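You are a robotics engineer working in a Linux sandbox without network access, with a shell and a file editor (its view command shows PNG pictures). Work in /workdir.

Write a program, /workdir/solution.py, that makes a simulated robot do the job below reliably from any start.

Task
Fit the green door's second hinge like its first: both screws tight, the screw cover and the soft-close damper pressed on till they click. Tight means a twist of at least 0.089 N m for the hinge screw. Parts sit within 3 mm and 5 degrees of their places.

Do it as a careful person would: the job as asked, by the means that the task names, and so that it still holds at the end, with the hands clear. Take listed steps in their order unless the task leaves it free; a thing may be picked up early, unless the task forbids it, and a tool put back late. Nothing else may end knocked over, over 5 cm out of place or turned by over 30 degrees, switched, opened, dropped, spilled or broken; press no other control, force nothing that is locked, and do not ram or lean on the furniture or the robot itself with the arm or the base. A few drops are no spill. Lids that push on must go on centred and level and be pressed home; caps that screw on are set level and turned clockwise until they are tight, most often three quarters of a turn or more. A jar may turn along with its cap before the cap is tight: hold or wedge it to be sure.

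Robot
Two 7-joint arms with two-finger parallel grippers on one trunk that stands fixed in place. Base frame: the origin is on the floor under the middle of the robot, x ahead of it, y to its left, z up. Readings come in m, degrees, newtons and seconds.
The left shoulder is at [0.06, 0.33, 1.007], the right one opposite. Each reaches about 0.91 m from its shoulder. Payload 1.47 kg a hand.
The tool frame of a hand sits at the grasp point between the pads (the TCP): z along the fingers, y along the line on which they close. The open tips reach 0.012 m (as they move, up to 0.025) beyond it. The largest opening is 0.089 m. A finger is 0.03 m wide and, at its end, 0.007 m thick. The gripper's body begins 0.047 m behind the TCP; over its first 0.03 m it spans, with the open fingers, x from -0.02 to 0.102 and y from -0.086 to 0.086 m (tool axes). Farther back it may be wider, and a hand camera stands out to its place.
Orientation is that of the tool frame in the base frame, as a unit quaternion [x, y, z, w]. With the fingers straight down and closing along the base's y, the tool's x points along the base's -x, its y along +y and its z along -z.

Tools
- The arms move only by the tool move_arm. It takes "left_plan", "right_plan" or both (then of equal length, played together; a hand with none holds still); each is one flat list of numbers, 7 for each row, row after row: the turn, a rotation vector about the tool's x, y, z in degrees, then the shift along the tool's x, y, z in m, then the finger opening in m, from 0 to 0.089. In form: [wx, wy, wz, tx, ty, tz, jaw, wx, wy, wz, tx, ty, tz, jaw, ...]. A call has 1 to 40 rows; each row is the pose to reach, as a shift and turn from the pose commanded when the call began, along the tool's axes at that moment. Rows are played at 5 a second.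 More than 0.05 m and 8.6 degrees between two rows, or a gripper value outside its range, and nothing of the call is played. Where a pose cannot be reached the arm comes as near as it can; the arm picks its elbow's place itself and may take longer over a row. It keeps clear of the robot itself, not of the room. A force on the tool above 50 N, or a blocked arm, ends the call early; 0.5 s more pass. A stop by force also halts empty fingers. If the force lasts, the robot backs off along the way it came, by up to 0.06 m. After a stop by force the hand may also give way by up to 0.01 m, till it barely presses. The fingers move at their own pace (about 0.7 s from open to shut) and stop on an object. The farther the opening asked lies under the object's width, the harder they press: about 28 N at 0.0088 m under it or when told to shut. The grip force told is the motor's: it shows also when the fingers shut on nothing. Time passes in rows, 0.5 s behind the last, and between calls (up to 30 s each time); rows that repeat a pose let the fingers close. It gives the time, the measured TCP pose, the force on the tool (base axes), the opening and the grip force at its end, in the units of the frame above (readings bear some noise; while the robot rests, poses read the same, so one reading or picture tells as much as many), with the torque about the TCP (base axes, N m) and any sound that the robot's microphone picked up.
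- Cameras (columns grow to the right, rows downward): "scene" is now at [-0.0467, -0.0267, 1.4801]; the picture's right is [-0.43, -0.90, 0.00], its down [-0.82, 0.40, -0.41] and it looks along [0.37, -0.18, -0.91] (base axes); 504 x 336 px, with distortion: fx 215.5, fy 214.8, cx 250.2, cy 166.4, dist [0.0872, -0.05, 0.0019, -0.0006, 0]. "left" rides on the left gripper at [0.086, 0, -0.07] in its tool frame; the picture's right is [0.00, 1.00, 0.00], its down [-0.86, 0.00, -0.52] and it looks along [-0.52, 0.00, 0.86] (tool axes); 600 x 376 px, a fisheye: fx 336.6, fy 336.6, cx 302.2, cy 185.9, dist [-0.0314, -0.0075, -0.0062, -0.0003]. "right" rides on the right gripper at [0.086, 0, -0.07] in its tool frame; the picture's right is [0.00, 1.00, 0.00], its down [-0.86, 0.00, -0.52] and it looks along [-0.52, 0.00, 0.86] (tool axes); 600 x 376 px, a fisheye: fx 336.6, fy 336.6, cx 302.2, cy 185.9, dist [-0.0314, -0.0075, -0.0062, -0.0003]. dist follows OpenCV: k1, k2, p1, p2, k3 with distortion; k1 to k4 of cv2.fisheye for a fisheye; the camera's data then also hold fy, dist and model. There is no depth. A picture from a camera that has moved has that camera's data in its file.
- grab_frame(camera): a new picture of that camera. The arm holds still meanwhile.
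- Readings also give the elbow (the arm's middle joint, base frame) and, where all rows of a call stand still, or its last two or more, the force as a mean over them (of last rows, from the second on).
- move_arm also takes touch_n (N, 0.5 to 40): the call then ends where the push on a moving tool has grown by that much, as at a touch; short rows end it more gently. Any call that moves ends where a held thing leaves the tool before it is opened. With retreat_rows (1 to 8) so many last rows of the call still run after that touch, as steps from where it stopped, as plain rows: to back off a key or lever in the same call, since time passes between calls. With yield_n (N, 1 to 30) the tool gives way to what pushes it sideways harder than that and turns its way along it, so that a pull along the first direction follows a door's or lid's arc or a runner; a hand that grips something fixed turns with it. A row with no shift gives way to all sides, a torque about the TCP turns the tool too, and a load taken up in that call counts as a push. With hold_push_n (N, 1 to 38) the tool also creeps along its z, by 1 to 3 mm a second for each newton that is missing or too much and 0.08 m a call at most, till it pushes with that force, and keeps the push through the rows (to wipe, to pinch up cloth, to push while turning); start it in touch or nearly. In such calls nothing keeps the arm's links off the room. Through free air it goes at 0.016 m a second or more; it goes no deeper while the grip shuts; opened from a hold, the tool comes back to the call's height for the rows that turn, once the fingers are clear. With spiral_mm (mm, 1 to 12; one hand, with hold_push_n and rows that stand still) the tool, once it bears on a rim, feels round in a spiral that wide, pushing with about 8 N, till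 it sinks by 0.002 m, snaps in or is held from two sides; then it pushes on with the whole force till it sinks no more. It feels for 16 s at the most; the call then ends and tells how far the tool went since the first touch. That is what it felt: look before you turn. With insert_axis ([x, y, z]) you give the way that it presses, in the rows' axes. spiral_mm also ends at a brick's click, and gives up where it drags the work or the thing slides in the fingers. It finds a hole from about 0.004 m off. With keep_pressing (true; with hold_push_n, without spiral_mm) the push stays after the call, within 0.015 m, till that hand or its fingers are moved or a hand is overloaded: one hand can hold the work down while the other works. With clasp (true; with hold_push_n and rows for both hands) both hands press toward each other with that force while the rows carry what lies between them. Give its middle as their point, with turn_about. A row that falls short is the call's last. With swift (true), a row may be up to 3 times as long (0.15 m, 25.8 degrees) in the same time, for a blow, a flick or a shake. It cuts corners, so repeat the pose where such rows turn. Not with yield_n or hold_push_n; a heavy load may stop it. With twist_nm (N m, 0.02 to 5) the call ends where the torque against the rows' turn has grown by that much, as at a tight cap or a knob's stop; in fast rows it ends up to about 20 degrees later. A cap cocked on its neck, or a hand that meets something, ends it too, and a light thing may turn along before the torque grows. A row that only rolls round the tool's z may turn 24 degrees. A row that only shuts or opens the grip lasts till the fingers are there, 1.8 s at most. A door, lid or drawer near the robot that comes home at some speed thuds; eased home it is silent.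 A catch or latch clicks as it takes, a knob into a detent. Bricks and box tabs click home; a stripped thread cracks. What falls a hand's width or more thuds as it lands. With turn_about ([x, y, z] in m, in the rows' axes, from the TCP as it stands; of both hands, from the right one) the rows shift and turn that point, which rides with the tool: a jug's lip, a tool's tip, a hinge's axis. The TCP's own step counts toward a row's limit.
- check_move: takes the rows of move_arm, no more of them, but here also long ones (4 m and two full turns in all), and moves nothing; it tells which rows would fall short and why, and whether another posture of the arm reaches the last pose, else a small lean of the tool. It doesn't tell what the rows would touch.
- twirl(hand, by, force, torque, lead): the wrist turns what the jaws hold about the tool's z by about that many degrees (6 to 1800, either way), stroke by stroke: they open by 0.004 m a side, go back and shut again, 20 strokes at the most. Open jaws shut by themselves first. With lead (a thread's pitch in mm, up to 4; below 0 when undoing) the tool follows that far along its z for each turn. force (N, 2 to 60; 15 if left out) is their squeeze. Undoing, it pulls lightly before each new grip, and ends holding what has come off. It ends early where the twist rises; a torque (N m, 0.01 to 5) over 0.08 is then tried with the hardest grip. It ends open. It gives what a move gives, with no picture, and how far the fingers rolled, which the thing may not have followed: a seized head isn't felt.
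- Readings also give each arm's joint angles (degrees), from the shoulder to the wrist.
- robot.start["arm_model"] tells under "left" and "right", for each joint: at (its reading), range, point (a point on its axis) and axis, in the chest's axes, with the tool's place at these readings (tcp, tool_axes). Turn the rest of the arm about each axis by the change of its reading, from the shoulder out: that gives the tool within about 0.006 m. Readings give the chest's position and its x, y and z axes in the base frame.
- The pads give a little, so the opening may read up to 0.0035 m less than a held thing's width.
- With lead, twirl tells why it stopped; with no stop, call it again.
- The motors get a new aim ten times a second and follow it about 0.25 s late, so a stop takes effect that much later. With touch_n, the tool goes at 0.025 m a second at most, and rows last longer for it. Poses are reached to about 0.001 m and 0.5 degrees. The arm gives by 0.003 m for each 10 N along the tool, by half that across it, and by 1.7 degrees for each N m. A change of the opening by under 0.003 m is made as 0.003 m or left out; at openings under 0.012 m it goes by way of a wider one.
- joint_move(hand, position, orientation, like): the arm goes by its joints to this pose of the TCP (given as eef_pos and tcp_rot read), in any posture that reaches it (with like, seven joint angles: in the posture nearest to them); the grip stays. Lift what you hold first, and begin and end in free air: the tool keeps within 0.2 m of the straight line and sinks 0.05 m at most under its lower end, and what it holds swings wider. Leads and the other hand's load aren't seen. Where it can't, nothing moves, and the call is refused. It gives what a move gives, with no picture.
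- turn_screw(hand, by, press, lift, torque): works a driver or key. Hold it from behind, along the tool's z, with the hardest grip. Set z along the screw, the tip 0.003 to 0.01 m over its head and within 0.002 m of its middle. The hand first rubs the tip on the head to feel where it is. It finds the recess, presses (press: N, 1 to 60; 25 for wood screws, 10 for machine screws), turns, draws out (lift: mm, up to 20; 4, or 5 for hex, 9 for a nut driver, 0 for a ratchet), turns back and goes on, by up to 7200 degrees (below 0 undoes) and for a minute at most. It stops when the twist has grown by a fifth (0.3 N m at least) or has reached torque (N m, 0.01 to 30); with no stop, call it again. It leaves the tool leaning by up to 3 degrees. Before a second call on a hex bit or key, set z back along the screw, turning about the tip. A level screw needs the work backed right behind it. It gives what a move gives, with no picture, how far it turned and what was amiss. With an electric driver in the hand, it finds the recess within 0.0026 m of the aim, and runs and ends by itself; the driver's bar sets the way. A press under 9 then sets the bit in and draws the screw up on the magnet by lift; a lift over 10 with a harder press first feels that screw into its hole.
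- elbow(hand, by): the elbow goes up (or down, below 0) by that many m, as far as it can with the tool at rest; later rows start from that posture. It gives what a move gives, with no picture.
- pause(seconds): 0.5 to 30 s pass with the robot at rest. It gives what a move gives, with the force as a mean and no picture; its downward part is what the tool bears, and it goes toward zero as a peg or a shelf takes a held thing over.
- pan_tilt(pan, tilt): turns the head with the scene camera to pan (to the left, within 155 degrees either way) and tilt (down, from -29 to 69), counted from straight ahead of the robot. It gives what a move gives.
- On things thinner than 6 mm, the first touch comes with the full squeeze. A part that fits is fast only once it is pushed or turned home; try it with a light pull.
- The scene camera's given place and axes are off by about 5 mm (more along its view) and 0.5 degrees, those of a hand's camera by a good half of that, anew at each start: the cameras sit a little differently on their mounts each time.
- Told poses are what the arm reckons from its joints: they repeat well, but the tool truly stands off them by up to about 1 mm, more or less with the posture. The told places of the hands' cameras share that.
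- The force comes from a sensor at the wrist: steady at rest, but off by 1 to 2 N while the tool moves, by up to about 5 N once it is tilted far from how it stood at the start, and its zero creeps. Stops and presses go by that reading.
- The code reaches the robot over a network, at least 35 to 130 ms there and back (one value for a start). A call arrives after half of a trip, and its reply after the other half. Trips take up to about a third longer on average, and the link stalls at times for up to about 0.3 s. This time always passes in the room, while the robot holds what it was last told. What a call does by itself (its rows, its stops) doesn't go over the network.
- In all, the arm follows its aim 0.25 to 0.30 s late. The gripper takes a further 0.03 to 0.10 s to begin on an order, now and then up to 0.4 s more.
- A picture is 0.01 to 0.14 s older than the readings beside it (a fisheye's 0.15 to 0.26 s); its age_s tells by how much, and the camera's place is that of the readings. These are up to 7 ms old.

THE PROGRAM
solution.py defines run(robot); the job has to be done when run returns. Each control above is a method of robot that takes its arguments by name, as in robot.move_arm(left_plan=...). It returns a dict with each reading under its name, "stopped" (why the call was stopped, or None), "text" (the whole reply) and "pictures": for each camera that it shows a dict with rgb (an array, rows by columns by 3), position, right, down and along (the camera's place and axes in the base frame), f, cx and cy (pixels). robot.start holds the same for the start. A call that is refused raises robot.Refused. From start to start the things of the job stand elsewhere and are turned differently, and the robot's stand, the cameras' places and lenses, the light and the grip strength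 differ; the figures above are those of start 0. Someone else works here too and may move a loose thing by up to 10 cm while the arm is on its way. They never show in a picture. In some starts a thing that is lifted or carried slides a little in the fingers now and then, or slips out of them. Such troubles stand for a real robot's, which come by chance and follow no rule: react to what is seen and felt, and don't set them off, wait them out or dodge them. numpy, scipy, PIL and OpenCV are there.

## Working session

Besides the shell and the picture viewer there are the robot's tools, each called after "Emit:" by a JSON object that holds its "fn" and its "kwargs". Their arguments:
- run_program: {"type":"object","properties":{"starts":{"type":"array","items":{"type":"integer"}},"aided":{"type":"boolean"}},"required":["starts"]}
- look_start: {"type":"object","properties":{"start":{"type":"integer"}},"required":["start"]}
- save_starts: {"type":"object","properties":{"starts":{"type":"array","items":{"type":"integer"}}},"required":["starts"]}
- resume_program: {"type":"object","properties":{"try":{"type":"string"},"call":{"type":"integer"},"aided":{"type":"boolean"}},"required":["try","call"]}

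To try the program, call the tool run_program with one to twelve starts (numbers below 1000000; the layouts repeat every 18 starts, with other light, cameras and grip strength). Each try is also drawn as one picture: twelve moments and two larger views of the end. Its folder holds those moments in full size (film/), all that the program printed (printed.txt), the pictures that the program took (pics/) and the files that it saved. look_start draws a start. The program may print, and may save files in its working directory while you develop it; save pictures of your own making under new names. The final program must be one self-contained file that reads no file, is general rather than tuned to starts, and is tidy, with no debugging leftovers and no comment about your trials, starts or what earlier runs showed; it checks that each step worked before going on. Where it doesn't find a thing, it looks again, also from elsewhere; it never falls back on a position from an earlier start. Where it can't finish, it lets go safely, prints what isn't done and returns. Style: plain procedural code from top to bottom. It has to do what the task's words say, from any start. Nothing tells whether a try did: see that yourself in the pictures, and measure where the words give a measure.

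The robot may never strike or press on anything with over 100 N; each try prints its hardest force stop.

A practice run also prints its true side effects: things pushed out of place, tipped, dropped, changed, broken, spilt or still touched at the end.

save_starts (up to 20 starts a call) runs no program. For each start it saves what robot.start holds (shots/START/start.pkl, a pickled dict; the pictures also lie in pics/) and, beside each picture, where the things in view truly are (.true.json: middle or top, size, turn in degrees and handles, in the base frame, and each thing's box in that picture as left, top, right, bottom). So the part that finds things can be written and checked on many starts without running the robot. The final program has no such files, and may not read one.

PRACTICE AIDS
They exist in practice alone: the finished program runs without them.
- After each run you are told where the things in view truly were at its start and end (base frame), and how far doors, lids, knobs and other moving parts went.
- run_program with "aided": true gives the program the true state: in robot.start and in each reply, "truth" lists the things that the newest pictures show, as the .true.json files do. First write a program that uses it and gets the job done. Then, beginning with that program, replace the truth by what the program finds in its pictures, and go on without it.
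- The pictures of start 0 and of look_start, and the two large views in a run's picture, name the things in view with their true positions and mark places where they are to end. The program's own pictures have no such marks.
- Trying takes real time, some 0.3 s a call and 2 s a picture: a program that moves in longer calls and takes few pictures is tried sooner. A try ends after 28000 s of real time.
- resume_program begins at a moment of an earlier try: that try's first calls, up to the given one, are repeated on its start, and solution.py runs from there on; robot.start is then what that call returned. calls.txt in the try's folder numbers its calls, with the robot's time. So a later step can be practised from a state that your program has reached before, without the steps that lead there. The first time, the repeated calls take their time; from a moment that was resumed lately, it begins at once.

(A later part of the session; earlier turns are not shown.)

```bash
cd /workdir; cat src/25_models.py src/30_search.py src/40_motion.py
```

```text
# ---------------------------------------------------------------- the parts (mm)

NOMINAL_MOUNT = shift(0.086, 0.0, -0.07) @ turn("y", -31.15) @ turn("z", 90)

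# Hinge: origin in the middle of the cup, level with the flange's underside; x toward the screws, the arm at -x.
HINGE = model(
    [box_edges(-71.4, -20.3, -8, 8, 8.6, 20.95), rectangle(-49.6, -37.55, -3.5, 3.5, 20.95), arc((-61.56, 0, 20.95), 3, weight=0.3),
     arc((0, 0, 2), 18.9, 90, 270), line((-4.5, -4.2, 10.85), (-4.5, 4.2, 10.85), 0.5), line((-0.4, -8.4, 2), (-0.4, 8.4, 2), 0.5)]
    + [edge for s in (1, -1) for edge in (
        line((17.9, s * 5, 2), (17.9, s * 30, 2)), line((2.2, s * 31, 2), (17.1, s * 31, 2)), line((1.4, s * 19.5, 2), (1.4, s * 30.2, 2)),
        arc((9.5, s * 22.5, 2), 2.9), line((-19.8, s * 5.2, 10.85), (-5.5, s * 5.2, 10.85), 0.5), line((-14, s * 8.4, 2), (-0.9, s * 8.4, 2), 0.5))],
    [(-71.4, -20.3, -8, 8, 8.6, 20.95), (-26, -4.5, -5.2, 5.2, 3.5, 10.85), (1.4, 17.9, -31, 31, 0, 2),
     (-13.3, 13.3, -13.3, 13.3, -11.5, 2), (-17, 17, -8, 8, -11.5, 2), (-8, 8, -17, 17, -11.5, 2)])

# Damper: origin under the middle of its body, level with the skirts' lower ends; x along the plunger.
DAMPER = model(
    [box_edges(-15.16, 15.16, -10.58, 10.58, 9.9, 21.33), arc((28.14, 0, 15.6), 4.5, axis=0, weight=0.5)]
    + [line((-13.5, s * 10.63, 0), (13.5, s * 10.63, 0), 0.5) for s in (1, -1)]
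    + [line((a * 14.26, s * w, 0.8), (a * 14.26, s * w, 8.4), 0.5) for s in (1, -1) for a in (1, -1) for w in (10.63, 8.45)],
    [(-15.16, 15.16, -10.58, 10.58, 9.9, 21.33), (-14.26, 14.26, 8.45, 10.63, 0, 11), (-14.26, 14.26, -10.63, -8.45, 0, 11),
     (14, 28.14, -3.4, 3.4, 12.2, 19)], [((16.2, 0, 15.6), (27.1, 0, 15.6), 4.5)])

# Cover: origin in the middle of its underside, long side along y.
COVER = model([box_edges(-8.25, 8.25, -30.75, 30.75, 1.2, 10)], [(-8.25, 8.25, -30.75, 30.75, 0, 10)])

# Screw: origin under the head, x toward the point.
SCREW = model(
    [arc((x, 0, 0), radius, axis=0, weight=weight, spacing=1) for x, radius, weight in
     ((0, 4.45, 0.7), (-4, 3.75, 0.7), (-4, 2.55, 0.45), (12, 2.07, 0.5))],
    [(-4.1, 0, -3.1, 3.1, -3.1, 3.1), (-2.3, 0, -4.4, 4.4, -1.6, 1.6), (-2.3, 0, -1.6, 1.6, -4.4, 4.4), (0, 12, -1.7, 1.7, -1.7, 1.7)],
    [((0.5, 0, 0), (11.7, 0, 0), 2.3), ((-2.6, 0, 0), (0, 0, 0), 4.45)])

# Door: origin in the middle of the empty bore on the top face, x away from the hinge edge, the first hinge at y = 160.
CLAMPS = [(90.5, 150.5, -94, -64, -22, 6), (90.5, 150.5, 224, 254, -22, 6)]
DOOR = model(
    [rectangle(-22.5, 180.5, -68, 228, 0, 0.5, spacing=4), arc((0, 0, 0), 17.3, weight=1.5)]
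    + [arc((9.5, s * 22.5, 0), 2.3, weight=2) for s in (1, -1)] + [rectangle(*c[:4], c[5], 0.5, spacing=4) for c in CLAMPS],
    [(-22.5, 180.5, -68, 228, -22, 0), (-25, 183, -70.5, 230.5, -22, -18)])
DOOR_FITTINGS = model([], [(-71.4, -20, 152, 168, 8.6, 21), (-56.2, -12.9, 149.4, 170.6, 11.9, 33.3),
                           (-20, 17.6, 141, 179, 0, 11), (1.4, 17.6, 129, 191, 0, 11.7)] + CLAMPS)

# The two wooden holders on the bench: origin in the middle of the top face.
RACK = model([rectangle(-14, 14, -40, 40, 0)] + [arc((0, s * 20, 0), 2.55) for s in (1, -1)], [(-14, 14, -40, 40, -16, 0)])
CUP_BLOCK = model([rectangle(-28, 28, -32, 32, 0), arc((0, 0, 0), 17.85)], [(-28, 28, -32, 32, -18, 0)])

# The wide open fingers in the tool frame.
FINGERS = model([edge for s in (1, -1) for edge in (
    line((-10, s * 44.6, 11), (10, s * 44.6, 11), 0.4), line((-15, s * 44.72, 5), (-15, s * 44.72, -24), 0.4),
    line((16, s * 51.3, 7), (16, s * 51.3, -1), 0.4), line((9, s * 57.45, -3), (9, s * 57.45, -12), 0.4),
    line((15, s * 47.3, 10.86), (15, s * 50.8, 10.86), 0.4))])

# Driver: origin at the bit's tip, z up the shaft, the way bar along x with its red end out at -x.
DRIVER = model(
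    [box_edges(-31, 20.2, -3.8, 3.8, 98, 107, spacing=0.7)] + [edge for a in (1, -1) for edge in (
        *(line((-12, a * 20.95, z), (12, a * 20.95, z)) for z in (126, 190)),
        *(line((x, a * 20.95, 127), (x, a * 20.95, 189), 0.7) for x in (13, -13)),
        *(line((a * 1.5, b * 2.1, 220.7), (a * 1.5, b * 5.7, 220.7), 1, 0.7) for b in (1, -1)),
        *(line((b * 2.1, a * 1.5, 220.7), (b * 5.7, a * 1.5, 220.7), 1, 0.7) for b in (1, -1)))],
    [(-20.75, 20.75, -15, 15, 118, 214.5), (-15, 15, -20.75, 20.75, 118, 214.5), (-19, 19, -19, 19, 114, 218.5),
     (-15, 15, -15, 15, 112, 220.5), (-13, 13, -13, 13, 86, 112), (-31, 20.2, -3.8, 3.8, 98, 107), (-3, 3, -3, 3, 0, 86)],
    [rod for a in (14.75, -14.75) for b, z in ((14.75, 118.3), (-14.75, 214.5)) for rod in (
        ((a, b, 118), (a, b, 213), 6), ((a, -14, z), (a, 14, z), 6), ((-14, a, z), (14, a, z), 6))])

# The driver's block: origin in the middle of the top face.
TOOL_BLOCK = model([box_edges(-35, 35, -52.5, 52.5, -70, 0, spacing=3), arc((0, 0, 0), 4.2, weight=2, spacing=1)],
                   [(-35, 35, -52.5, 52.5, -70, 0)])

# Room to keep off, in the door's axes: the leaflet that leans behind the door and the label feeder beside it.
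KEEP_OFF = model([], [(x, 400, -210, 310, -22, z) for x, z in ((185, 45), (235, 105), (280, 170), (325, 245))]
                 + [(-22, 112, 348, 432, -22, 42)])

# The gripper's body, its camera and the wrist in the tool frame.
HAND_BODY = model([], [(-38, 38, -56, 56, -170, -50), (30, 110, -22, 22, -125, -55), (-58, 0, -20, 20, -135, -88),
                       (-50, 50, -50, 50, -240, -170)])

SHAPES = {"door": DOOR, "fittings": DOOR_FITTINGS, "keep off": KEEP_OFF, "rack": RACK, "cup block": CUP_BLOCK,
          "tool block": TOOL_BLOCK, "driver": DRIVER, "hinge": HINGE, "damper": DAMPER, "cover": COVER,
          "first screw": SCREW, "second screw": SCREW}
SCREWS = ("first screw", "second screw")
LOOSE_PARTS = ("hinge", "damper", "cover") + SCREWS

# How the cover and the damper can lie after a fall.
UPSETS = {"cover": [turn("y", 90), turn("y", 180)], "damper": [turn("x", 90), turn("x", -90), turn("x", 180), turn("y", -90)]}

# The parts' places in the hinge's axes.
SEATS = {"hinge": np.eye(4), "cover": shift(0.0095, 0, 0.00175), "damper": shift(-0.041, 0, 0.0119)}
HOLES = [shift(0.0095, side * 0.0225, 0.002) @ turn("y", 90) for side in (-1, 1)]

# ---------------------------------------------------------------- searching the pictures

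def open_pixels(view, shape, above):
    """A picture that is 1 where the view is free of the fingers and of the known things that rise above a height."""
    free = np.zeros(view["rgb"].shape[:2], np.uint8)
    free[3:-3, 3:-3] = 1
    for boxes, pose in screens(view, shape):
        if heights({"boxes": boxes}, pose).max() > above:
            for box in grown(boxes, 0.001):
                pixels = project(view, apply(pose, box_points(box, 0.02)))
                cv2.fillConvexPoly(free, cv2.convexHull(pixels.round().astype(np.int32)), 0)
    return cv2.erode(free, np.ones((5, 5), np.uint8)).astype(np.float32)


def around(place, reach):
    return place[0] - reach, place[0] + reach, place[1] - reach, place[1] + reach


def level_grid(area, cell, height):
    xs, ys = np.arange(area[0], area[1], cell), np.arange(area[2], area[3], cell)
    return np.stack(np.meshgrid(xs, ys, [height], indexing="ij"), -1)[:, :, 0]


def from_above(view, grid, cell):
    """The picture laid out on a level grid, smoothed to the grid's fineness, and the pixels that it came from."""
    pixels = project(view, grid)
    coarse = 0.45 * cell * view["f"] / max(lens_pose(view)[2, 3] - grid[0, 0, 2], 0.03)
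    return sample(cv2.GaussianBlur(view["tone"], (0, 0), coarse), pixels), pixels


def edge_maps(views, masks, grid, cell):
    """For eight directions: how clearly the views agree on an edge that runs that way at each spot of a level grid."""
    total, seen = np.zeros((8,) + grid.shape[:2], np.float32), np.full(grid.shape[:2], 0.5, np.float32)
    for view, mask in zip(views, masks):
        image, pixels = from_above(view, grid, cell)
        free, level = sample(mask, pixels), np.linalg.norm(image, axis=2) + 25.0
        a, b = cv2.Sobel(image, -1, 0, 1, scale=0.125), cv2.Sobel(image, -1, 1, 0, scale=0.125)
        aa, ab, bb = ((p * q).sum(2) / level ** 2 for p, q in ((a, a), (a, b), (b, b)))
        across = [np.sqrt(np.maximum(aa * np.sin(t) ** 2 - ab * np.sin(2 * t) + bb * np.cos(t) ** 2, 0))
                  for t in np.arange(8, dtype=np.float32) * np.float32(np.pi / 8)]
        for k in range(8):
            strength = 1 - np.exp(-np.maximum(across[k] - 1.2 * across[k - 4] - 0.006, 0) / 0.035)
            total[k] += free * cv2.dilate(strength, cv2.getStructuringElement(cv2.MORPH_CROSS, (3, 3)))
        seen += free
    return total / seen


def top_edges(shape, rest, count=90):
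    """Up to `count` samples of the edges that a model in this resting pose shows from above, in the bench's axes."""
    edges = outline(shape, apply(inv(rest), rest[:3, 3] + [0, 0, 5.0]))
    edges = np.c_[apply(rest, edges[:, :3]), edges[:, 3:6] @ rest[:3, :3].T, edges[:, 6]]
    edges = edges[(edges[:, 6] >= 0.5) & (np.abs(edges[:, 5]) < 0.6)]
    return edges[np.unique(np.linspace(0, len(edges) - 1, count).astype(int))]


def search(shape, rests, views, area, cell, turns, count=4):
    """Tries a model at every spot of an area, in each resting pose and turn. Returns the likeliest poses."""
    top, storey, maps = heights(shape, rests[0]).max(), 3 * cell, {}
    masks = [open_pixels(view, shape, top) for view in views]
    size = level_grid(area, cell, top).shape[:2]
    best, choice, tried = np.zeros(size, np.float32), np.zeros(size, int), []
    for rest in rests:
        edges = top_edges(shape, rest)
        middle = (edges[:, :3].max(0) + edges[:, :3].min(0)) / 2 * [1, 1, 0]
        levels = np.round((edges[:, 2] - top) / storey).astype(int)
        for level in set(levels) - set(maps):
            maps[level] = edge_maps(views, masks, level_grid(area, cell, top + level * storey), cell)
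        rim = int(np.linalg.norm(edges[:, :2] - middle[:2], axis=1).max() / cell) + 2
        padded = {level: np.pad(maps[level], ((0, 0), (rim, rim), (rim, rim))) for level in set(levels)}
        for degrees in turns:
            spin = turn("z", degrees) @ shift(*-middle)
            offsets = np.round(apply(spin, edges[:, :3])[:, :2] / cell).astype(int) + rim
            bins = np.round((np.degrees(np.arctan2(edges[:, 4], edges[:, 3])) + degrees) / 22.5).astype(int) % 8
            score = np.zeros(size, np.float32)
            for (i, j), level, k in zip(offsets, levels, bins):
                score += padded[level][k, i:i + size[0], j:j + size[1]]
            score /= len(edges)
            choice[score > best] = len(tried)
            best = np.maximum(best, score)
            tried.append(spin @ rest)
    peaks = np.argwhere((best == ndimage.maximum_filter(best, 5)) & (best > 0.05))
    peaks = peaks[np.argsort(-best[tuple(peaks.T)])[:count]]
    return [shift(area[0] + i * cell, area[2] + j * cell) @ tried[choice[i, j]] for i, j in peaks]


def specks(views, area, height, count=8):
    """The spots of a level where most views show something small on a plain ground, the strongest first."""
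    grid, layers = level_grid(area, MM, height), []
    for view in views:
        image, pixels = from_above(view, grid, MM)
        ground = cv2.medianBlur(image.astype(np.uint8), 21).astype(np.float32)
        odd = np.linalg.norm(image - ground, axis=2) / (np.linalg.norm(ground, axis=2) + 25.0)
        free = sample(open_pixels(view, None, height), pixels)
        share = cv2.GaussianBlur(free, (0, 0), 2.5)
        layers.append(np.where(share > 0.6, cv2.GaussianBlur(odd * free, (0, 0), 2.5) / np.maximum(share, 0.6), np.inf))
    layers = np.sort(layers, axis=0)
    seen = np.isfinite(layers).sum(0)
    strength = np.where(seen > 1, np.take_along_axis(layers, (seen // 3)[None], 0)[0], 0.0)
    peaks = np.argwhere((strength == ndimage.maximum_filter(strength, 17)) & (strength > 0.03))
    spots = grid[tuple(peaks[np.argsort(-strength[tuple(peaks.T)])].T)]
    return [spot for spot in spots if room_at(spot[None], columns=False) > 0.002][:count]


def glitter(views, screw):
    """How much more fine light and shade the pictures show within a screw's outline than round it (0 to 1)."""
    rims = [apply(screw, np.vstack([arc((x, 0, 0), radius, axis=0)[:, :3] for x in ends]))
            for ends, radius in (((-3.5, 0), 4.2), ((0, 12), 2.1))]
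    marks = []
    for view in views:
        free, body = open_pixels(view, SCREW, screw[2, 3] - 0.002) > 0, np.zeros(view["rgb"].shape[:2], np.uint8)
        for rim in rims:
            cv2.fillConvexPoly(body, cv2.convexHull(project(view, rim).round().astype(np.int32)), 1)
        fineness = view["f"] * MM / np.linalg.norm(lens_pose(view)[:3, 3] - screw[:3, 3])
        away = cv2.distanceTransform(1 - body, cv2.DIST_L2, 3) / fineness
        inner, ring = free & (body > 0), free & (away > 3) & (away < 7)
        if inner.sum() > max(10, 0.6 * body.sum()) and ring.sum() > 0.5 * inner.sum():
            smooth = cv2.GaussianBlur(view["tone"], (0, 0), 1.5 * fineness)
            busy = np.minimum(np.linalg.norm(view["tone"] - smooth, axis=2) / (np.linalg.norm(smooth, axis=2) + 25) / 0.15, 1)
            marks.append(busy[inner].mean() - busy[ring].mean())
    return float(np.median(marks)) if marks else 0.0


def resting_poses(name, floor, lie=np.eye(4)):
    """How a thing can rest on a level at this height: right way up, or turned as given."""
    if name == "hinge":
        tilts = np.radians([19, 9, -1, -12])
        return [shift(z=floor + 0.0115 * np.cos(t) + 0.0175 * abs(np.sin(t))) @ turn("y", -np.degrees(t)) for t in tilts]
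    if name in SCREWS:
        return [shift(z=floor + 0.0041) @ turn("y", 12.5)]
    return [shift(z=floor - heights(SHAPES[name], lie).min()) @ lie]


def lie_of(name, pose):
    """Which of its ways to lie a part in this pose is nearest to."""
    return max([np.eye(4)] + UPSETS.get(name, []), key=lambda lie: lie[2, :3] @ pose[2, :3])


def surest(fits):
    return max(fits, key=lambda fit: fit[1], default=(np.eye(4), 0.0))


def best_fit(shape, views, guesses, freedom, reaches=(5, 4, 3, 2, 1.5, 1.5)):
    return surest(fit_pose(shape, views, guess, freedom, reaches) for guess in guesses)


def best_lie(name, views, guesses):
    """The best fit of a thing at rest from these guesses, and how sure it is."""
    up = np.abs(guesses[0][2, :3]).round() if guesses else np.zeros(3)
    if name in SCREWS:
        freedom = (0.5, 2, 2, 0.1, 0.7, 0.7) if up[0] else (2, 2, 0.5, 0.1, 0.7, 10)
        pose, share = best_fit(SCREW, views, guesses, freedom, (3, 2, 1.5, 1.5))
        share = 0.55 * (share + glitter(views, pose)) if share else 0.0
    else:
        freedom = (3, 3, 3, 6, 6, 4) if name == "hinge" else np.r_[3 - 2.3 * up, 0.5 + 3.5 * up]
        pose, share = best_fit(SHAPES[name], views, guesses, freedom)
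    sunk = floor_under(pose) - heights(SHAPES[name], pose).min()
    return shift(z=sunk if 0 < sunk < 0.004 else 0.0) @ pose, share


def locate(name, views, area, floor, lie=np.eye(4)):
    """The best pose of a thing that rests on this level within the area, and how sure it is."""
    shape, rests = SHAPES[name], resting_poses(name, floor, lie)
    if name not in SCREWS:
        guesses = search(shape, rests, views, area, 0.0015, range(0, 360 if name in ("hinge", "damper") else 180, 4))
        return best_lie(name, views, guesses + [guess @ turn("z", 180) for guess in guesses[:2] if name == "damper"])
    lying = search(shape, rests, views, area, 0.0006, range(0, 360, 12), 3)
    lying += [turn_about(guess, [0.004, 0, 0], 180) for guess in lying]
    # It takes views from several sides to tell a screw that stands on its head from one that lies.
    standing = [shift(*apply(guess, [-0.001, 0, 0])[:2], floor + 0.004) @ turn("y", -90) for guess in lying if len(views) > 1]
    return surest([best_lie(name, views, lying), best_lie(name, views, standing)])


def turn_about(pose, point, degrees):
    """The pose turned about the vertical through one of its own points."""
    centre = apply(pose, point)
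    return shift(*centre) @ turn("z", degrees) @ shift(*-centre) @ pose

# ---------------------------------------------------------------- moving the arms

def note(reply, *hands):
    """Keeps a reply as the last reading. The hands named are taken to be commanded to where they now are."""
    STATE["reading"] = reply
    STATE["heard"] += str(reply.get("heard") or "")
    STATE["aim"].update({hand: tool_pose(hand) for hand in hands})
    return reply


def tool_pose(hand):
    reading = STATE["reading"]
    return frame(reading[hand + "_eef_pos"], Rotation.from_quat(reading[hand + "_tcp_rot"]).as_matrix())


def opening(hand):
    return float(STATE["reading"][hand + "_gripper_width"])


def facing_of(pose):
    """The heading that the camera's side has once the tool's lean is taken out."""
    lean = Rotation.align_vectors([[0, 0, -1.0]], [pose[:3, 2]])[0]
    return heading(lean.apply(pose[:3, 0]))


def twist_of(hand, pose):
    """About what the last joint has to give for this pose: 0 with the camera facing away from the shoulder."""
    wrist = apply(pose, [0, 0, -0.22])
    return wrap(heading(wrist - SHOULDER[hand]) - facing_of(pose))


def swing(hand, start, end):
    """The turn about the vertical from one pose to the other that keeps the last joint off its end stops."""
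    bearings = [heading(apply(pose, [0, 0, -0.22]) - SHOULDER[hand]) for pose in (start, end)]
    return wrap(bearings[1] - bearings[0]) - (twist_of(hand, end) - twist_of(hand, start))


def between(hand, start, end, stride=0.04, degrees=8.0):
    """Evenly spaced poses from start (left out) to end."""
    spin = swing(hand, start, end)
    if abs(wrap(spin)) < 30 and apart(start, end) < 0.05 and abs(spin) > 320:
        spin = wrap(spin)
    lean = Rotation.from_matrix((inv(turn("z", spin) @ start) @ end)[:3, :3]).as_rotvec()
    way = end[:3, 3] - start[:3, 3]
    count = int(np.ceil(max(1, np.linalg.norm(way) / stride, (abs(spin) + np.degrees(np.linalg.norm(lean))) / degrees)))
    return [frame(start[:3, 3] + t * way, (turn("z", t * spin) @ start @ nudge(np.r_[0, 0, 0, t * lean]))[:3, :3])
            for t in np.arange(1, count + 1) / count]


def rows_for(hand, poses, jaw):
    start, rows = inv(STATE["aim"][hand]), []
    for pose in poses:
        step = start @ pose
        rows += [*Rotation.from_matrix(step[:3, :3]).as_rotvec(degrees=True), *step[:3, 3], jaw]
    return [float(value) for value in rows]


def check_hold(hand):
    if hand in STATE["held"] and (abs(opening(hand) - STATE["width"][hand]) > 0.0025 or "left the tool" in str(STATE["reading"]["stopped"])):
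        name = STATE["held"][hand][0]
        STATE["fallen"].add(name)
        raise Slip(f"the {name} has slipped in the {hand} hand")


def play(robot, hand, poses, jaw=None, **options):
    """Sends the hand through these poses. Returns the last reply."""
    if jaw is not None:
        STATE["jaw"][hand] = float(np.clip(jaw, 0.0, OPEN))
    for first in range(0, len(poses), 38):
        leg = poses[first:first + 38]
        reply = note(robot.move_arm(**{hand + "_plan": rows_for(hand, leg, STATE["jaw"][hand])}, **options), hand)
        check_hold(hand)
        if reply["stopped"]:
            break
        distance, angle = miss(hand, leg[-1])
        if distance < 0.0015 and angle < 1.5 and "hold_push_n" not in options:
            # The arm lands with some scatter about its command, so only a part of the miss is believed.
            STATE["aim"][hand] = leg[-1] @ nudge(0.3 * as_six(inv(leg[-1]) @ tool_pose(hand)))
    return STATE["reading"]


def miss(hand, goal):
    error = inv(goal) @ tool_pose(hand)
    return np.linalg.norm(error[:3, 3]), angle_of(error)


def move(robot, hand, *stops, jaw=None, stride=0.04, rest=1, **options):
    """Moves in straight legs through the stops. Tells whether the hand got there."""
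    poses = [STATE["aim"][hand]]
    for stop in stops:
        poses += between(hand, poses[-1], stop, stride)
    reply = play(robot, hand, poses[1:] + poses[-1:] * rest, jaw, **options)
    distance, angle = miss(hand, stops[-1])
    return not reply["stopped"] and distance < 0.004 and angle < 2.0


def set_jaw(robot, hand, jaw):
    play(robot, hand, [STATE["aim"][hand]] * 2, jaw)
    return opening(hand)


def look(robot, hand):
    picture = robot.grab_frame(camera=hand)["pictures"][hand]
    return make_view(picture, hand, tool_pose(hand), opening(hand), [STATE["held"][hand]] if hand in STATE["held"] else [])


def take_posture(robot, hand, pose):
    """Goes by the joints into the plain posture: elbow up, and never swung in behind the trunk."""
    sign = 1 if hand == "right" else -1
    inward = sign * heading(pose[:3, 3] - SHOULDER[hand])
    like = [max(inward, 10), -20, min(inward - 10, 0), 120, 0, 75, sign * twist_of(hand, pose)]
    note(robot.joint_move(hand=hand, position=pose[:3, 3].tolist(), like=[float(v) for v in like],
                          orientation=Rotation.from_matrix(pose[:3, :3]).as_quat().tolist()), hand)
```

```bash
cd /workdir; cat src/50_world.py
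```

```text
# ---------------------------------------------------------------- keeping clear of things

def room_at(points, things=None, columns=True):
    """The least distance from the points to the known things. With `columns` the space under a thing counts as taken."""
    room = 0.1
    for name, pose in (STATE["things"] if things is None else things).items():
        boxes, local = SHAPES[name]["boxes"].copy(), apply(inv(pose), points)
        if columns and pose[2, 2] > 0.7:
            boxes[:, 0, 2] = -1.0
        near = ((local > boxes[:, 0].min(0) - room) & (local < boxes[:, 1].max(0) + room)).all(1)
        room = min(room, box_distance(boxes, local[near]).min(initial=room))
    return room


def hand_points(*jaws, held=None):
    """Points over the fingers at these openings, over the gripper's body with 8 mm to spare, and over a held thing."""
    points = [box_points(box, 0.008 if k > 3 else 0.005) for jaw in jaws for k, box in enumerate(finger_boxes(jaw))]
    points += [box_points(box, 0.022) for box in grown(HAND_BODY["boxes"], 0.008)]
    if held:
        points += [apply(held[1], box_points(box, 0.008)) for box in SHAPES[held[0]]["boxes"]]
    return np.vstack(points)


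def at_height(pose, height):
    return shift(z=height - pose[2, 3]) @ pose


def arrive(robot, hand, *stops, **options):
    """Moves through free air, with a second go for what a long way leaves over; anything but a clean arrival is a setback."""
    there = move(robot, hand, *stops, **options)
    if not STATE["reading"]["stopped"] and miss(hand, stops[-1])[0] > 0.0025:
        there = move(robot, hand, stops[-1])
    if not there:
        raise Setback(f"the {hand} hand did not get there: {STATE['reading']['stopped'] or 'out of reach'}")


def cruise(robot, hand, goal):
    """Takes an empty hand up and, high above the bench, by its joints to over the goal, or as near as it reaches up there."""
    outward = (goal[:3, 3] - SHOULDER[hand]) * [1, 1, 0]
    over = shift(*unit(outward) * min(0.0, 0.55 - np.linalg.norm(outward))) @ at_height(goal, CRUISE)
    for _ in range(2):
        if tool_pose(hand)[2, 3] < CRUISE - 0.01:
            move(robot, hand, at_height(tool_pose(hand), CRUISE), rest=0)
    if tool_pose(hand)[2, 3] < CRUISE - 0.1:
        raise Setback(f"the {hand} hand does not come up")
    try:
        take_posture(robot, hand, over)
    except robot.Refused:
        arrive(robot, hand, over)


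def travel(robot, hand, goal, jaw=None):
    """Takes the hand across to the goal at the least height that clears the things on the way."""
    if hand not in STATE["held"] and (miss(hand, goal)[0] > 0.15 or abs(swing(hand, tool_pose(hand), goal)) > 50):
        cruise(robot, hand, goal)
    start, points = tool_pose(hand), hand_points(opening(hand), jaw or opening(hand), held=STATE["held"].get(hand))
    needed = np.clip(max(room_at(apply(start, points)), room_at(apply(goal, points))) - 0.002, 0.003, 0.012)
    for height in np.arange(goal[2, 3], 1.2, 0.012):
        over = [at_height(start, height), at_height(goal, height)]
        way = between(hand, *over, stride=0.02) + between(hand, start, over[0], 0.02) * int(height < start[2, 3])
        if all(room_at(apply(pose, points)) > needed for pose in way):
            break
    if height > start[2, 3] + 0.001 and jaw is not None:
        arrive(robot, hand, over[0])
    stops = [over[0]] * int(abs(height - start[2, 3]) > 0.001) + [over[1]] * int(height > goal[2, 3])
    arrive(robot, hand, *stops, goal, jaw=jaw, rest=2, stride=0.02 if hand in STATE["held"] else 0.04)


def park(robot, hand):
    """Takes an empty hand up and out to the side."""
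    side = np.sign(SHOULDER[hand][1])
    place = upright((0.38, side * 0.56, CRUISE), side * 35)
    if tilt_of(tool_pose(hand)) > 45:
        move(robot, hand, tool_pose(hand) @ shift(0.05, 0, -0.17))
    if miss(hand, place)[0] > 0.02:
        cruise(robot, hand, place)


def give_way_to(robot, hand):
    park(robot, HANDS[1 - HANDS.index(hand)])


def strain(hand, tool):
    """A cost for how awkward a tool pose is for an arm; infinite where it is out of its easy range."""
    outward = unit((tool[:3, 3] - SHOULDER[hand]) * [1, 1, 0])
    wrist = apply(tool, [0, 0, -0.247]) - 0.076 * outward - SHOULDER[hand]
    span, twist, lean = np.linalg.norm(wrist), abs(twist_of(hand, tool)), np.degrees(np.arcsin(tool[:3, 2] @ outward))
    if not 0.13 < span < 0.625 or twist > 158 or lean > 20 or tilt_of(tool) > 30:
        return np.inf
    return (twist / 130) ** 4 + (span / 0.56) ** 8 + (0.17 / span) ** 6 + (tilt_of(tool) / 20) ** 2


# ---------------------------------------------------------------- finding the things

# Stops for pictures (hand, x, y, facing): in the base frame, from the driver, and from the door's bore.
HIGH_LOOKS = (("left", 0.40, 0.16, 0), ("left", 0.40, 0.0, -90),
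              ("right", 0.40, -0.26, 0), ("right", 0.40, -0.06, 90), ("right", 0.34, -0.18, 155))
DRIVER_LOOKS = (("right", -0.10, 0.04, 150), ("right", -0.02, 0.09, 90), ("right", -0.03, 0.0, 0))
LOW_LOOKS = (("right", -0.11, -0.13, 155), ("right", -0.11, 0.10, 180), ("left", -0.11, -0.06, 180), ("left", -0.11, 0.20, -165))
FURTHER_LOOKS = (("right", -0.10, -0.21, 20), ("right", -0.07, -0.05, 90), ("right", -0.07, 0.06, 0), ("right", 0.04, 0.03, 120),
                 ("left", -0.06, 0.10, -90), ("left", -0.07, 0.26, 0), ("left", -0.08, 0.30, 90), ("left", 0.04, 0.12, -120))


def look_round(robot, looks, origin, height):
    """Takes a picture from each stop (hand, x, y, facing) that is clear and can be reached."""
    views = []
    for hand, x, y, facing in looks:
        stop = upright((origin[0] + x, origin[1] + y, height), facing)
        while room_at(apply(stop, hand_points(OPEN))) < 0.015:
            stop = shift(z=0.02) @ stop
        give_way_to(robot, hand)
        try:
            travel(robot, hand, stop, OPEN)
        except Setback as setback:
            print(setback)
        views.append(look(robot, hand))
    return views


def search_area(floor):
    """The part of the bench, or of the door's face, on which loose things may lie."""
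    x, y = STATE["things"]["door"][:2, 3]
    return (x - 0.203, x + 0.18, y - 0.266, y + 0.38) if floor == STATE["bench"] else (x - 0.02, x + 0.178, y - 0.066, y + 0.226)


def set_door(door):
    STATE["things"].update({"door": door, "fittings": door, "keep off": door})
    STATE["bench"] = door[2, 3] - 0.022


def colour_share(views, points, channel):
    """For each point, the share of the views that show it strongly red (0), green (1) or blue (2)."""
    votes, seen = np.zeros(points.shape[:-1]), np.full(points.shape[:-1], 0.5)
    for view in views:
        pixels = project(view, points)
        colour = sample(view["tone"], pixels)
        votes += inside_picture(view, pixels) & (colour[..., channel] > 1.3 * np.delete(colour, channel, -1).max(-1) + 8)
        seen += inside_picture(view, pixels)
    return votes / seen


def find_driver(robot, views):
    """Finds the blue driver in these views, looks at it from nearer by and measures it and its block."""
    things, bench = STATE["things"], STATE["bench"]
    things.pop("driver", None), things.pop("tool block", None)
    grids = np.array([level_grid((0.25, 0.7, -0.48, 0.45), 0.004, bench + height) for height in (0.13, 0.16, 0.19, 0.215)])
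    blue = cv2.GaussianBlur(colour_share(views, grids, 2).mean(0), (0, 0), 3)
    spot = grids[0].reshape(-1, 3)[blue.argmax()]
    views = views + look_round(robot, DRIVER_LOOKS, spot, CRUISE)

    def red(pose):
        return colour_share(views, apply(pose, [[-x, 0, 0.105] for x in (0.022, 0.025, 0.028)]), 0).mean()

    guesses = search(DRIVER, [shift(z=bench + 0.006)], views, around(spot, 0.03), 0.001, range(0, 180, 5), 5)
    guesses = [max((guess @ turn("z", a) for a in (0, 90, 180, 270)), key=red) for guess in guesses]
    driver = best_fit(DRIVER, views, guesses, (2, 2, 1, 0.7, 0.7, 6), (8, 5, 4, 3, 2))[0]
    driver, share = fit_pose(DRIVER, views, driver, (2, 2, 1, 0.7, 0.7, 6))
    guesses = [shift(*driver[:2, 3], bench + 0.07) @ turn("z", heading(driver[:3, 0]) + a) for a in range(0, 180, 9)]
    block, block_share = best_fit(TOOL_BLOCK, views, guesses, (1, 1, 0.5, 0.2, 0.2, 4))
    trace("driver", round(share, 2), red(driver), round(block_share, 2), show(driver), show(block))
    if share > 0.5 and red(driver) > 0.2:
        things["driver"] = driver
        things["tool block"] = min((block, block @ turn("z", 180)), key=lambda pose: angle_of(inv(driver) @ pose))


def lies_on_door(pose):
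    local = apply(inv(STATE["things"]["door"]), pose[:3, 3])
    return local[2] > -0.004 and (local[:2] > DOOR["boxes"][0, 0, :2]).all() and (local[:2] < DOOR["boxes"][0, 1, :2]).all()


def floor_under(pose):
    return STATE["things"]["door"][2, 3] if lies_on_door(pose) else STATE["bench"]


def see_loose(name, view):
    """Measures a loose part again, where it was or nearby. Returns its pose and how sure that is."""
    start = STATE["things"][name]
    area = np.array(around(start[:3, 3], 0.03 if name in SCREWS else 0.085))
    area[0] = max(area[0], min(search_area(STATE["bench"])[0], start[0, 3] - 0.01))
    fits = [best_lie(name, [view], [start]), locate(name, [view], area, floor_under(start), lie_of(name, start))]
    return max(fits, key=lambda fit: fit[1] - 0.1 * (fits[0][1] > SURE and apart(fit[0], start) > 0.015))


def find_screw(views, floor):
    """The surest screw that rests on a level and is not yet known, as (pose, share)."""
    fits = [locate(SCREWS[0], views, around(spot, 0.015), floor) for spot in specks(views, search_area(floor), floor + 0.003)]
    along = [[-0.003, 0, 0], [0.004, 0, 0], [0.011, 0, 0]]
    return surest(fit for fit in fits if room_at(apply(fit[0], along), columns=False) > 0.001)


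def likely_poses(name):
    """Where a part may be without lying flat: as it was last known, or loosely in its place."""
    door = STATE["things"]["door"]
    poses = [STATE["things"][name]] if name in STATE["things"] else []
    if name in SCREWS:
        return poses + [shift(z=0.009) @ door @ hole for hole, other in zip(HOLES, SCREWS) if other not in STATE["fitted"]]
    if name == "hinge":
        return poses + [door @ shift(x=-0.02) @ turn("y", -degrees) @ shift(0.02, 0, lift)
                        for degrees, lift in ((0, 0.0), (0, 0.011), (10, 0.0), (20, 0.0), (33, 0.0), (25, 0.01))]
    if name in SEATS and "hinge" in STATE["fitted"]:
        return poses + [shift(z=lift) @ door @ SEATS[name] for lift in (0.0, 0.003, 0.008)]
    return poses


def find_part(name, views, hints):
    """The surest pose of a thing: where it is expected, on the bench or on the door's face."""
    taken = [STATE["things"][other] for other in SCREWS if other in STATE["things"] and name in SCREWS]
    fits = [best_lie(name, views, [hint]) for hint in hints]
    fits = [fit for fit in fits if all(apart(fit[0], pose) > 0.005 for pose in taken)]
    lies = [np.eye(4)] + UPSETS.get(name, []) * (name in STATE["fallen"])
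    for floor, lie in itertools.product((STATE["bench"], STATE["things"]["door"][2, 3]), lies):
        if surest(fits)[1] < 0.56 or len(lies) > 1:
            pose, share = find_screw(views, floor) if name in SCREWS else locate(name, views, search_area(floor), floor, lie)
            fits.append((pose, share * (floor == STATE["bench"] or lies_on_door(pose))))
    trace("found", name, *(round(fit[1], 2) for fit in fits), show(surest(fits)[0]))
    return surest(fits)


def find_parts(robot, names, views=()):
    """Searches for these things, the screws last; with more and more views where some are missing or doubtful."""
    things, views, hints = STATE["things"], list(views), {name: likely_poses(name) for name in names}
    for name in names:
        things.pop(name, None)
    for looks, height, needed in (((), 0, 0.45), (LOW_LOOKS, 0.92, 0.45), (FURTHER_LOOKS, 0.90, SURE), (FURTHER_LOOKS, 1.0, SURE)):
        views += look_round(robot, looks, things["door"][:2, 3], height)
        for name in [name for name in names if name not in things and views]:
            pose, share = find_part(name, views, hints[name])
            if share > needed:
                things[name] = pose
            elif name not in SCREWS:
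                break
        if all(name in things for name in names):
            return
    raise Setback("not to be seen: " + ", ".join(name for name in names if name not in things))


def survey(robot):
    """Finds the door, the driver and all parts, and calibrates the hands' cameras on the way."""
    for hand in HANDS:
        park(robot, hand)
    views = []
    for aside in (0.0, -0.1, 0.1):
        views += look_round(robot, HIGH_LOOKS, (0.0, aside), CRUISE)
        calibrate(views, None, (20, 14, 10, 7, 4, 2))
        guess = search(DOOR, [shift(z=0.762)], views, (0.2, 0.8, -0.45, 0.45), 0.002, range(-40, 41, 2), 1)[0]
        door = calibrate(views, guess, (10, 7, 5, 3, 2, 1.5))
        if fit_pose(DOOR, views, door, [1] * 6, (1.5,))[1] > 0.5:
            set_door(door)
            find_driver(robot, views)
        if "driver" in STATE["things"]:
            views += look_round(robot, LOW_LOOKS, door[:2, 3], 0.92)
            set_door(calibrate(views, door, (4, 3, 2, 1.5, 1.5)))
            return find_parts(robot, ("rack", "cup block") + LOOSE_PARTS, views)
    raise Setback("the door or the driver is not to be seen")
```

```bash
cd /workdir; cat src/60_pick.py
```

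```text
# ---------------------------------------------------------------- picking parts up and laying them down

# Where, in the door's axes, and facing which way the left hand can be tilted until it lies nearly level.
STATION, TILT_FACING = (0.07, 0.06), -95


def pinch(tips, spin, lean, width, roll=0):
    """A tool pose in a part's axes: the middle of the finger tips at `tips` (mm), closed on this width (mm)."""
    return (shift(*np.multiply(tips, MM)) @ turn("z", spin) @ FLIP @ turn("y", lean) @ turn("x", roll)
            @ shift(z=-tip_reach(width * MM) - (0.016 * np.sin(np.radians(abs(lean))) if tips[2] < 3 else 0)))


def is_upset(name, pose):
    return name in UPSETS and pose[2, 2] < 0.5


def at_station(pose):
    """Whether a thing lies in the open middle of the door's face, from where it cannot fall far or into a nook."""
    x, y = apply(inv(STATE["things"]["door"]), pose[:3, 3])[:2]
    return lies_on_door(pose) and 0.035 < x < 0.12 and 0.0 < y < 0.16


def upset_grips(name, pose):
    """The ways to take a part that lies on its side or its back. From the fitting ones, a tilt of the hand rights it."""
    low, high = bounds(SHAPES[name])
    down, size, ways = -np.eye(3)[np.abs(pose[2, :3]).argmax()] * np.sign(pose[2, :3]), high - low, []
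    foot = (low + high) / 2 + down * (np.abs(down) @ size / 2 - 0.002)
    for across, offset in itertools.product(np.vstack([np.eye(3), -np.eye(3)]), (0.009, 0.0, -0.009)):
        out, width = np.cross(across, down), np.abs(across) @ size
        rights = offset > 0 and (out[2] > 0.5 or (down[2] > 0.5 and width == size.max()))
        grip = frame(foot + offset * out - tip_reach(width) * down, np.c_[out, across, down])
        ways += [(grip, width / MM, 100 * abs(offset) + 10 * width, rights)] * int(out.any())
    return ways


def grips(name, pose):
    """The ways to take a part: (tool pose in its axes, width in mm, cost, whether the work can go on from it)."""
    if is_upset(name, pose):
        return upset_grips(name, pose)
    if name == "hinge":
        return [(pinch((x, 0, z), spin, lean, 16, roll), 16, abs(x + 40) / 15 + abs(z - 6) / 6 + spin / 200 + abs(roll) / 3, True)
                for x in (-40, -48, -57) for z in (6, 10.5) for spin in (0, 180) for lean in (0, 9, -9, 18, -18) for roll in (0, 7, -7)]
    if name == "damper":
        return ([(pinch((x, 0, z), spin, lean, 21.2), 21.2, abs(x) / 8 + (z - 8) / 8 + spin / 400 + abs(lean) / 15, True)
                 for x in (0, -7, 7) for z in (8, 13) for spin in (0, 180) for lean in (0, 12, -12, 22, -22)]
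                + [(pinch((6.5, y, 8), spin, lean, 43.3), 43.3, 1 + abs(y) / 10, False)
                   for y in (0, -10, 10) for spin in (90, -90) for lean in (0, 15, -15)])
    if name == "cover":
        return ([(pinch((x, 0, 2), spin, 0, 61.4), 61.4, abs(x) / 6, True) for x in (0, -4, 4, -8, 8) for spin in (0, 180)]
                + [(pinch((0, y, 2), spin, lean, 16.2, roll), 16.2, abs(y) / 25 + abs(roll) / 3, False)
                   for y in (0, -12, 12, -24, 24, -34, 34) for spin in (90, -90) for lean in (0, 12, -12) for roll in (0, 7, -7)])
    # A screw is carried by its head; by the end of its shank, which is a weak hold, it is only lifted to be handed over.
    level = turn("y", -12.5)
    return ([(level @ pinch((x, 0, abs(roll) / 5 - 4.1), spin, 0, 5, roll), 9, abs(x + 2) / 12 + abs(roll) / 3, False)
             for x in (-2, 4, 9, -8, -13) for spin in (0, 180) for roll in (0, 7, -7)]
            + [(level @ pinch((19.5, 0, -4.1), spin, 0, 5), 4.6, 4, spin == 180) for spin in (0, 180)]
            + [(level @ pinch((4, 0, abs(roll) / 5 - 4.1), spin, 0, 16, roll) @ shift(x * MM), 16.5,
                4 + abs(x) / 10 + abs(roll) / 4 + 2 * (spin % 90 > 0), False)
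               for x in (0, -6, 6, -11, 11) for spin in range(0, 360, 18) if spin % 180 for roll in (0, 7, -7)])


def seats_of(name):
    """The poses in which a part is to end; the cover may face either way."""
    seat = STATE["things"]["door"] @ SEATS[name]
    return [seat, seat @ turn("z", 180)] if name == "cover" else [seat]


def needs_tilt(name, pose):
    return name in SCREWS or is_upset(name, pose)


def strain_after(name, pose, hand, grip):
    """A cost for the work that follows on a grip: the left hand's tilt at the station, or the fitting."""
    if needs_tilt(name, pose):
        return abs(wrap(facing_of(pose @ grip) - TILT_FACING)) / 90 if hand == "left" and at_station(pose) else np.inf
    return min(strain(hand, seat @ grip) for seat in seats_of(name))


def grip_options(name, pose, things, like=None):
    """The better grips that the hands can take on a part lying so among these things, the best first.
    With `like`, only those of the same hand and about the same turn as that grip."""
    if name in SCREWS and abs(pose[2, 0]) > 0.8:
        return []
    ways, options, floor = [], [], STATE["bench"] + 0.001
    if name in SCREWS:
        floor = floor_under(pose) - 0.001
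        things = {other: place for other, place in things.items() if other != "door" or not lies_on_door(pose)}
    for grip, width, cost, leads_on in grips(name, pose):
        for hand in HANDS:
            then = strain_after(name, pose, hand, grip) if leads_on else np.inf
            if not like or (hand == like["hand"] and angle_of(inv(pose @ grip) @ like["tool"]) < 30):
                ways.append({"cost": cost + strain(hand, pose @ grip) + min(then, 10.0), "hand": hand, "grip": grip,
                             "tool": pose @ grip, "width": width * MM, "final": then < np.inf})
    for way in sorted(ways, key=lambda way: way["cost"]):
        if way["cost"] >= min((option["cost"] for option in options), default=np.inf):
            break
        for play in (0.0094, 0.005) if name in SCREWS else (0.014, 0.007):
            jaw = max(way["width"] + play, 0.0125)
            points = apply(way["tool"], hand_points(jaw, way["width"]))
            room = room_at(points, things)
            if room > 0.001 and points[:, 2].min() > floor:
                options.append({**way, "cost": way["cost"] + 0.004 / room + 0.004 / play, "jaw": jaw})
    return sorted(options, key=lambda option: option["cost"])


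def others_than(*names):
    return {other: pose for other, pose in STATE["things"].items() if other not in names}


def choose_grip(name, before=None):
    """The best grip on a part as it lies now; one like that chosen before is kept as long as it can be taken."""
    pose, things = STATE["things"][name], others_than(name)
    options = grip_options(name, pose, things, before) or grip_options(name, pose, things)
    if not options:
        raise Setback(f"there is no room to take the {name}")
    return options[0]


def approach(robot, name):
    """Brings a hand to just above a part, looking at the part on the way. Returns the grip to take."""
    things, choice, confirmed = STATE["things"], None, False
    for _ in range(4):
        choice = choose_grip(name, choice)
        hand = choice["hand"]
        give_way_to(robot, hand)
        for lift in (0.075, 0.03):
            travel(robot, hand, shift(z=lift) @ choice["tool"], choice["jaw"])
            known, (pose, share) = things[name], see_loose(name, look(robot, hand))
            trace(name, "seen", round(share, 2), show(pose))
            if share > SURE or (share > 0.2 and apart(pose, known) < 0.002):
                things[name] = pose
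            elif not confirmed:
                # Either it is gone or this view of it is poor: views from elsewhere settle that.
                find_parts(robot, [name])
                confirmed = apart(things[name], known) < 0.003
                break
            before, choice = choice, choose_grip(name, choice)
            if choice["hand"] != hand or angle_of(inv(choice["tool"]) @ before["tool"]) > 30:
                break
        else:
            return choice
    raise Setback(f"the {name} cannot be found steadily")


def feel_down(robot, hand, goal, touch, beyond=0.002, stride=0.004):
    """Goes down to a little beyond the goal or to the first touch. Returns how high above the goal the hand ends."""
    for _ in range(2):
        height = tool_pose(hand)[2, 3]
        move(robot, hand, shift(z=-beyond) @ goal, stride=stride, touch_n=touch)
        left = tool_pose(hand)[2, 3] - goal[2, 3]
        if left < 0.001 or height - tool_pose(hand)[2, 3] < 0.001:
            break
    return left


def grasp(robot, hand, name, grip, width, slack=0.0025):
    """Shuts the fingers on a part, which turns it square to the pads. Where they do not meet its width they open again."""
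    jaw = STATE["jaw"][hand]
    if not max(width - slack, 0.003) < set_jaw(robot, hand, 0.0) < width + 0.0025:
        set_jaw(robot, hand, jaw)
        raise Setback(f"the fingers did not get the {name}")
    across, pads = grip[:3, np.abs(grip[1, :3]).argmax()], shift(z=0.02)
    squared = frame(rotation=Rotation.align_vectors([[0, np.sign(across[1]), 0]], [across])[0].as_matrix())
    STATE["things"].pop(name, None)
    STATE["held"][hand], STATE["width"][hand] = (name, pads @ squared @ inv(pads) @ grip), opening(hand)


def take(robot, name):
    """Picks a part up. Returns the grip."""
    choice = approach(robot, name)
    hand, tool = choice["hand"], choice["tool"]
    arrive(robot, hand, shift(z=0.02) @ tool, jaw=choice["jaw"])
    if feel_down(robot, hand, tool, 2.5, 0.003 if name in SCREWS else 0.0) > 0.0033:
        raise Setback(f"the fingers met something on their way to the {name}")
    if name in SCREWS:
        # The tips rise a little as they shut; pressed down, they do not ride over the shank.
        play(robot, hand, [STATE["aim"][hand]] * 6, hold_push_n=3.5)
    grasp(robot, hand, name, inv(choice["grip"]), choice["width"], 0.015 if name in SCREWS else 0.0025)
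    arrive(robot, hand, shift(z=0.012) @ tool_pose(hand))
    return choice


def let_go(robot, hand, play=0.012, lift=0.035):
    """Opens a little and lifts the hand off what it held."""
    name, grip = STATE["held"].pop(hand)
    pose = tool_pose(hand) @ grip
    set_jaw(robot, hand, opening(hand) + play)
    STATE["things"][name] = pose
    arrive(robot, hand, shift(z=lift) @ tool_pose(hand))


def with_hinge_fitted(things):
    """The things as they will stand once the hinge is in its bore."""
    return {**things, "hinge": STATE["things"]["door"]}


def open_spots(hand, on_door):
    """Spots on the door's face or on the bench in front of it, the most open first."""
    door, here = STATE["things"]["door"], tool_pose(hand)[:3, 3]
    if on_door:
        spots = [apply(door, [STATION[0], STATION[1] + y, 0.0]) for y in (0.0, 0.07, -0.035, 0.035)]
        return sorted(spots, key=lambda spot: -min(0.04, room_at(spot[None], others_than("door"))))
    crowd = [STATE["things"], with_hinge_fitted(STATE["things"])]
    spots = [apply(door, [x, y, -0.022]) for x in np.arange(-0.15, -0.06, 0.015) for y in np.arange(-0.14, 0.3, 0.015)]
    return sorted(spots, key=lambda spot: 0.03 * np.linalg.norm(spot - here) - min(0.06, *(room_at(spot[None], things) for things in crowd)))


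def lay_down(robot, hand):
    """Lays the held part in an open spot, turned so that it is easy to take for the work that follows."""
    name, grip = STATE["held"][hand]
    on_door = needs_tilt(name, FLIP @ grip)
    spots, now = open_spots(hand, on_door), others_than("door" if on_door else name)
    later = STATE["things"] if name == "hinge" else with_hinge_fitted(STATE["things"])
    rest = resting_poses(name, spots[0][2], lie_of(name, FLIP @ grip))[0]
    centre = shift(*-apply(rest, bounds(SHAPES[name]).mean(0)) * [1, 1, 0])
    points = hand_points(opening(hand) + 0.012, held=(name, grip))
    for spot in spots[:24]:
        poses = [shift(*spot[:2]) @ turn("z", degrees) @ centre @ rest for degrees in range(0, 360, 30)]
        rated = [(strain(hand, pose @ inv(grip)) + options[0]["cost"], k) for k, pose in enumerate(poses)
                 if strain(hand, pose @ inv(grip)) < np.inf and room_at(apply(pose @ inv(grip), points), now) > 0.005
                 for options in [grip_options(name, pose, later)] if options and options[0]["final"]]
        if rated:
            tool = poses[min(rated)[1]] @ inv(grip)
            break
    else:
        tool = upright((*spots[0][:2], 1.0), heading(spots[0] - SHOULDER[hand]))
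    tool = shift(z=spots[0][2] - apply(tool, points)[:, 2].min()) @ tool
    travel(robot, hand, shift(z=0.016) @ tool)
    feel_down(robot, hand, tool, 2.5, 0.003, 0.002)
    let_go(robot, hand)


def tilt_left_hand(robot, degrees):
    """Takes the left hand low over the door's face to the station and tilts it there, the camera's side up."""
    place = upright(apply(STATE["things"]["door"], [*STATION, 0.055]), TILT_FACING)
    travel(robot, "left", shift(z=-0.018) @ place)
    arrive(robot, "left", place @ turn("y", degrees), rest=2)


def turn_over(robot):
    """Tips the part in the left hand over by most of a quarter turn and sets it down so, for it to fall on that face."""
    name, grip = STATE["held"]["left"]
    tilt_left_hand(robot, 68)
    tool = STATE["aim"]["left"]
    lowest = apply(tool, hand_points(opening("left"), held=(name, grip)))[:, 2].min()
    feel_down(robot, "left", shift(z=STATE["things"]["door"][2, 3] - lowest) @ tool, 2.5, 0.008, 0.002)
    let_go(robot, "left", 0.014, 0.04)
    arrive(robot, "left", upright(tool_pose("left")[:3, 3] + [0, 0, 0.04], TILT_FACING))
    find_parts(robot, [name])


def loose_parts():
    return [name for name in LOOSE_PARTS if name not in STATE["fitted"]]


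def rake_strokes(name):
    """The strokes with which the inside of one finger, leaning, can push a screw: (cost, hand, first pose, last pose)."""
    screw, things, points, strokes = STATE["things"][name], others_than(name), hand_points(OPEN), []
    height = floor_under(screw) + (0.0105 if screw[2, 0] > 0.8 else 0.0035 if lies_on_door(screw) else 0.0015)
    head = apply(screw, [-0.002, 0, 0])
    for facing, side, aside in itertools.product(range(0, 360, 15), (1, -1), (0.0, 0.007, -0.007, 0.013, -0.013)):
        tool = upright((0, 0, 0), facing) @ turn("x", side * 28)
        way, edge = unit(tool[:3, 2] * [1, 1, 0]), apply(tool, [aside, side * OPEN / 2, tip_reach(OPEN)])
        tool = shift(*(head - edge)[:2], height - apply(tool, points)[:, 2].min()) @ tool
        first, effort = shift(*-0.018 * way) @ tool, {hand: strain(hand, tool) for hand in HANDS}
        if min(effort.values()) < np.inf and room_at(apply(first, points), things) > 0.0012:
            free = itertools.takewhile(lambda far: room_at(apply(tool, points) + far * way, things, False) > 0.0012, np.arange(-0.01, 0.016, 0.004))
            far, hand = max(free, default=-0.018), min(effort, key=effort.get)
            gain = min(room_at([head + (far + 0.008) * way], things), 0.02) + far - 0.3 * abs(aside)
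            strokes += [(effort[hand] - 400 * gain, hand, first, shift(*far * way) @ tool)] * int(far > 0)
    return strokes


def rake(robot, name):
    """Pushes a screw over where it stands on its head, or out of a place where it cannot be taken."""
    strokes = rake_strokes(name)
    if not strokes:
        raise Setback(f"there is no room to get at the {name}")
    _, hand, first, last = min(strokes, key=lambda stroke: stroke[0])
    give_way_to(robot, hand)
    travel(robot, hand, shift(z=0.02) @ first, OPEN)
    rise = shift(z=max(feel_down(robot, hand, first, 2.5, 0.0), 0.0))
    move(robot, hand, rise @ last, stride=0.003, touch_n=4)
    arrive(robot, hand, shift(z=0.002) @ rise @ first, shift(z=0.04) @ first, stride=0.01)
    find_parts(robot, [name])


def make_room(robot, name):
    """Where no grip on a part is free, moves the loose part away that is in the way, or else rakes a screw out."""
    things = STATE["things"]
    if name in SCREWS and things[name][2, 0] > 0.8:
        rake(robot, name)
    if not grip_options(name, things[name], others_than(name)):
        for other in [other for other in loose_parts() if other != name]:
            if grip_options(name, things[name], others_than(name, other)) and grip_options(other, things[other], others_than(other)):
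                return lay_down(robot, take(robot, other)["hand"])
        if name in SCREWS:
            rake(robot, name)


def fetch(robot, name):
    """Picks a part up so that the work can go on, righting it or laying it elsewhere first if need be. Returns the hand."""
    for _ in range(7):
        make_room(robot, name)
        upset = is_upset(name, STATE["things"][name])
        choice = take(robot, name)
        if not choice["final"]:
            lay_down(robot, choice["hand"])
        elif upset:
            turn_over(robot)
        else:
            return choice["hand"]
    raise Setback(f"the {name} cannot be taken the right way")
```

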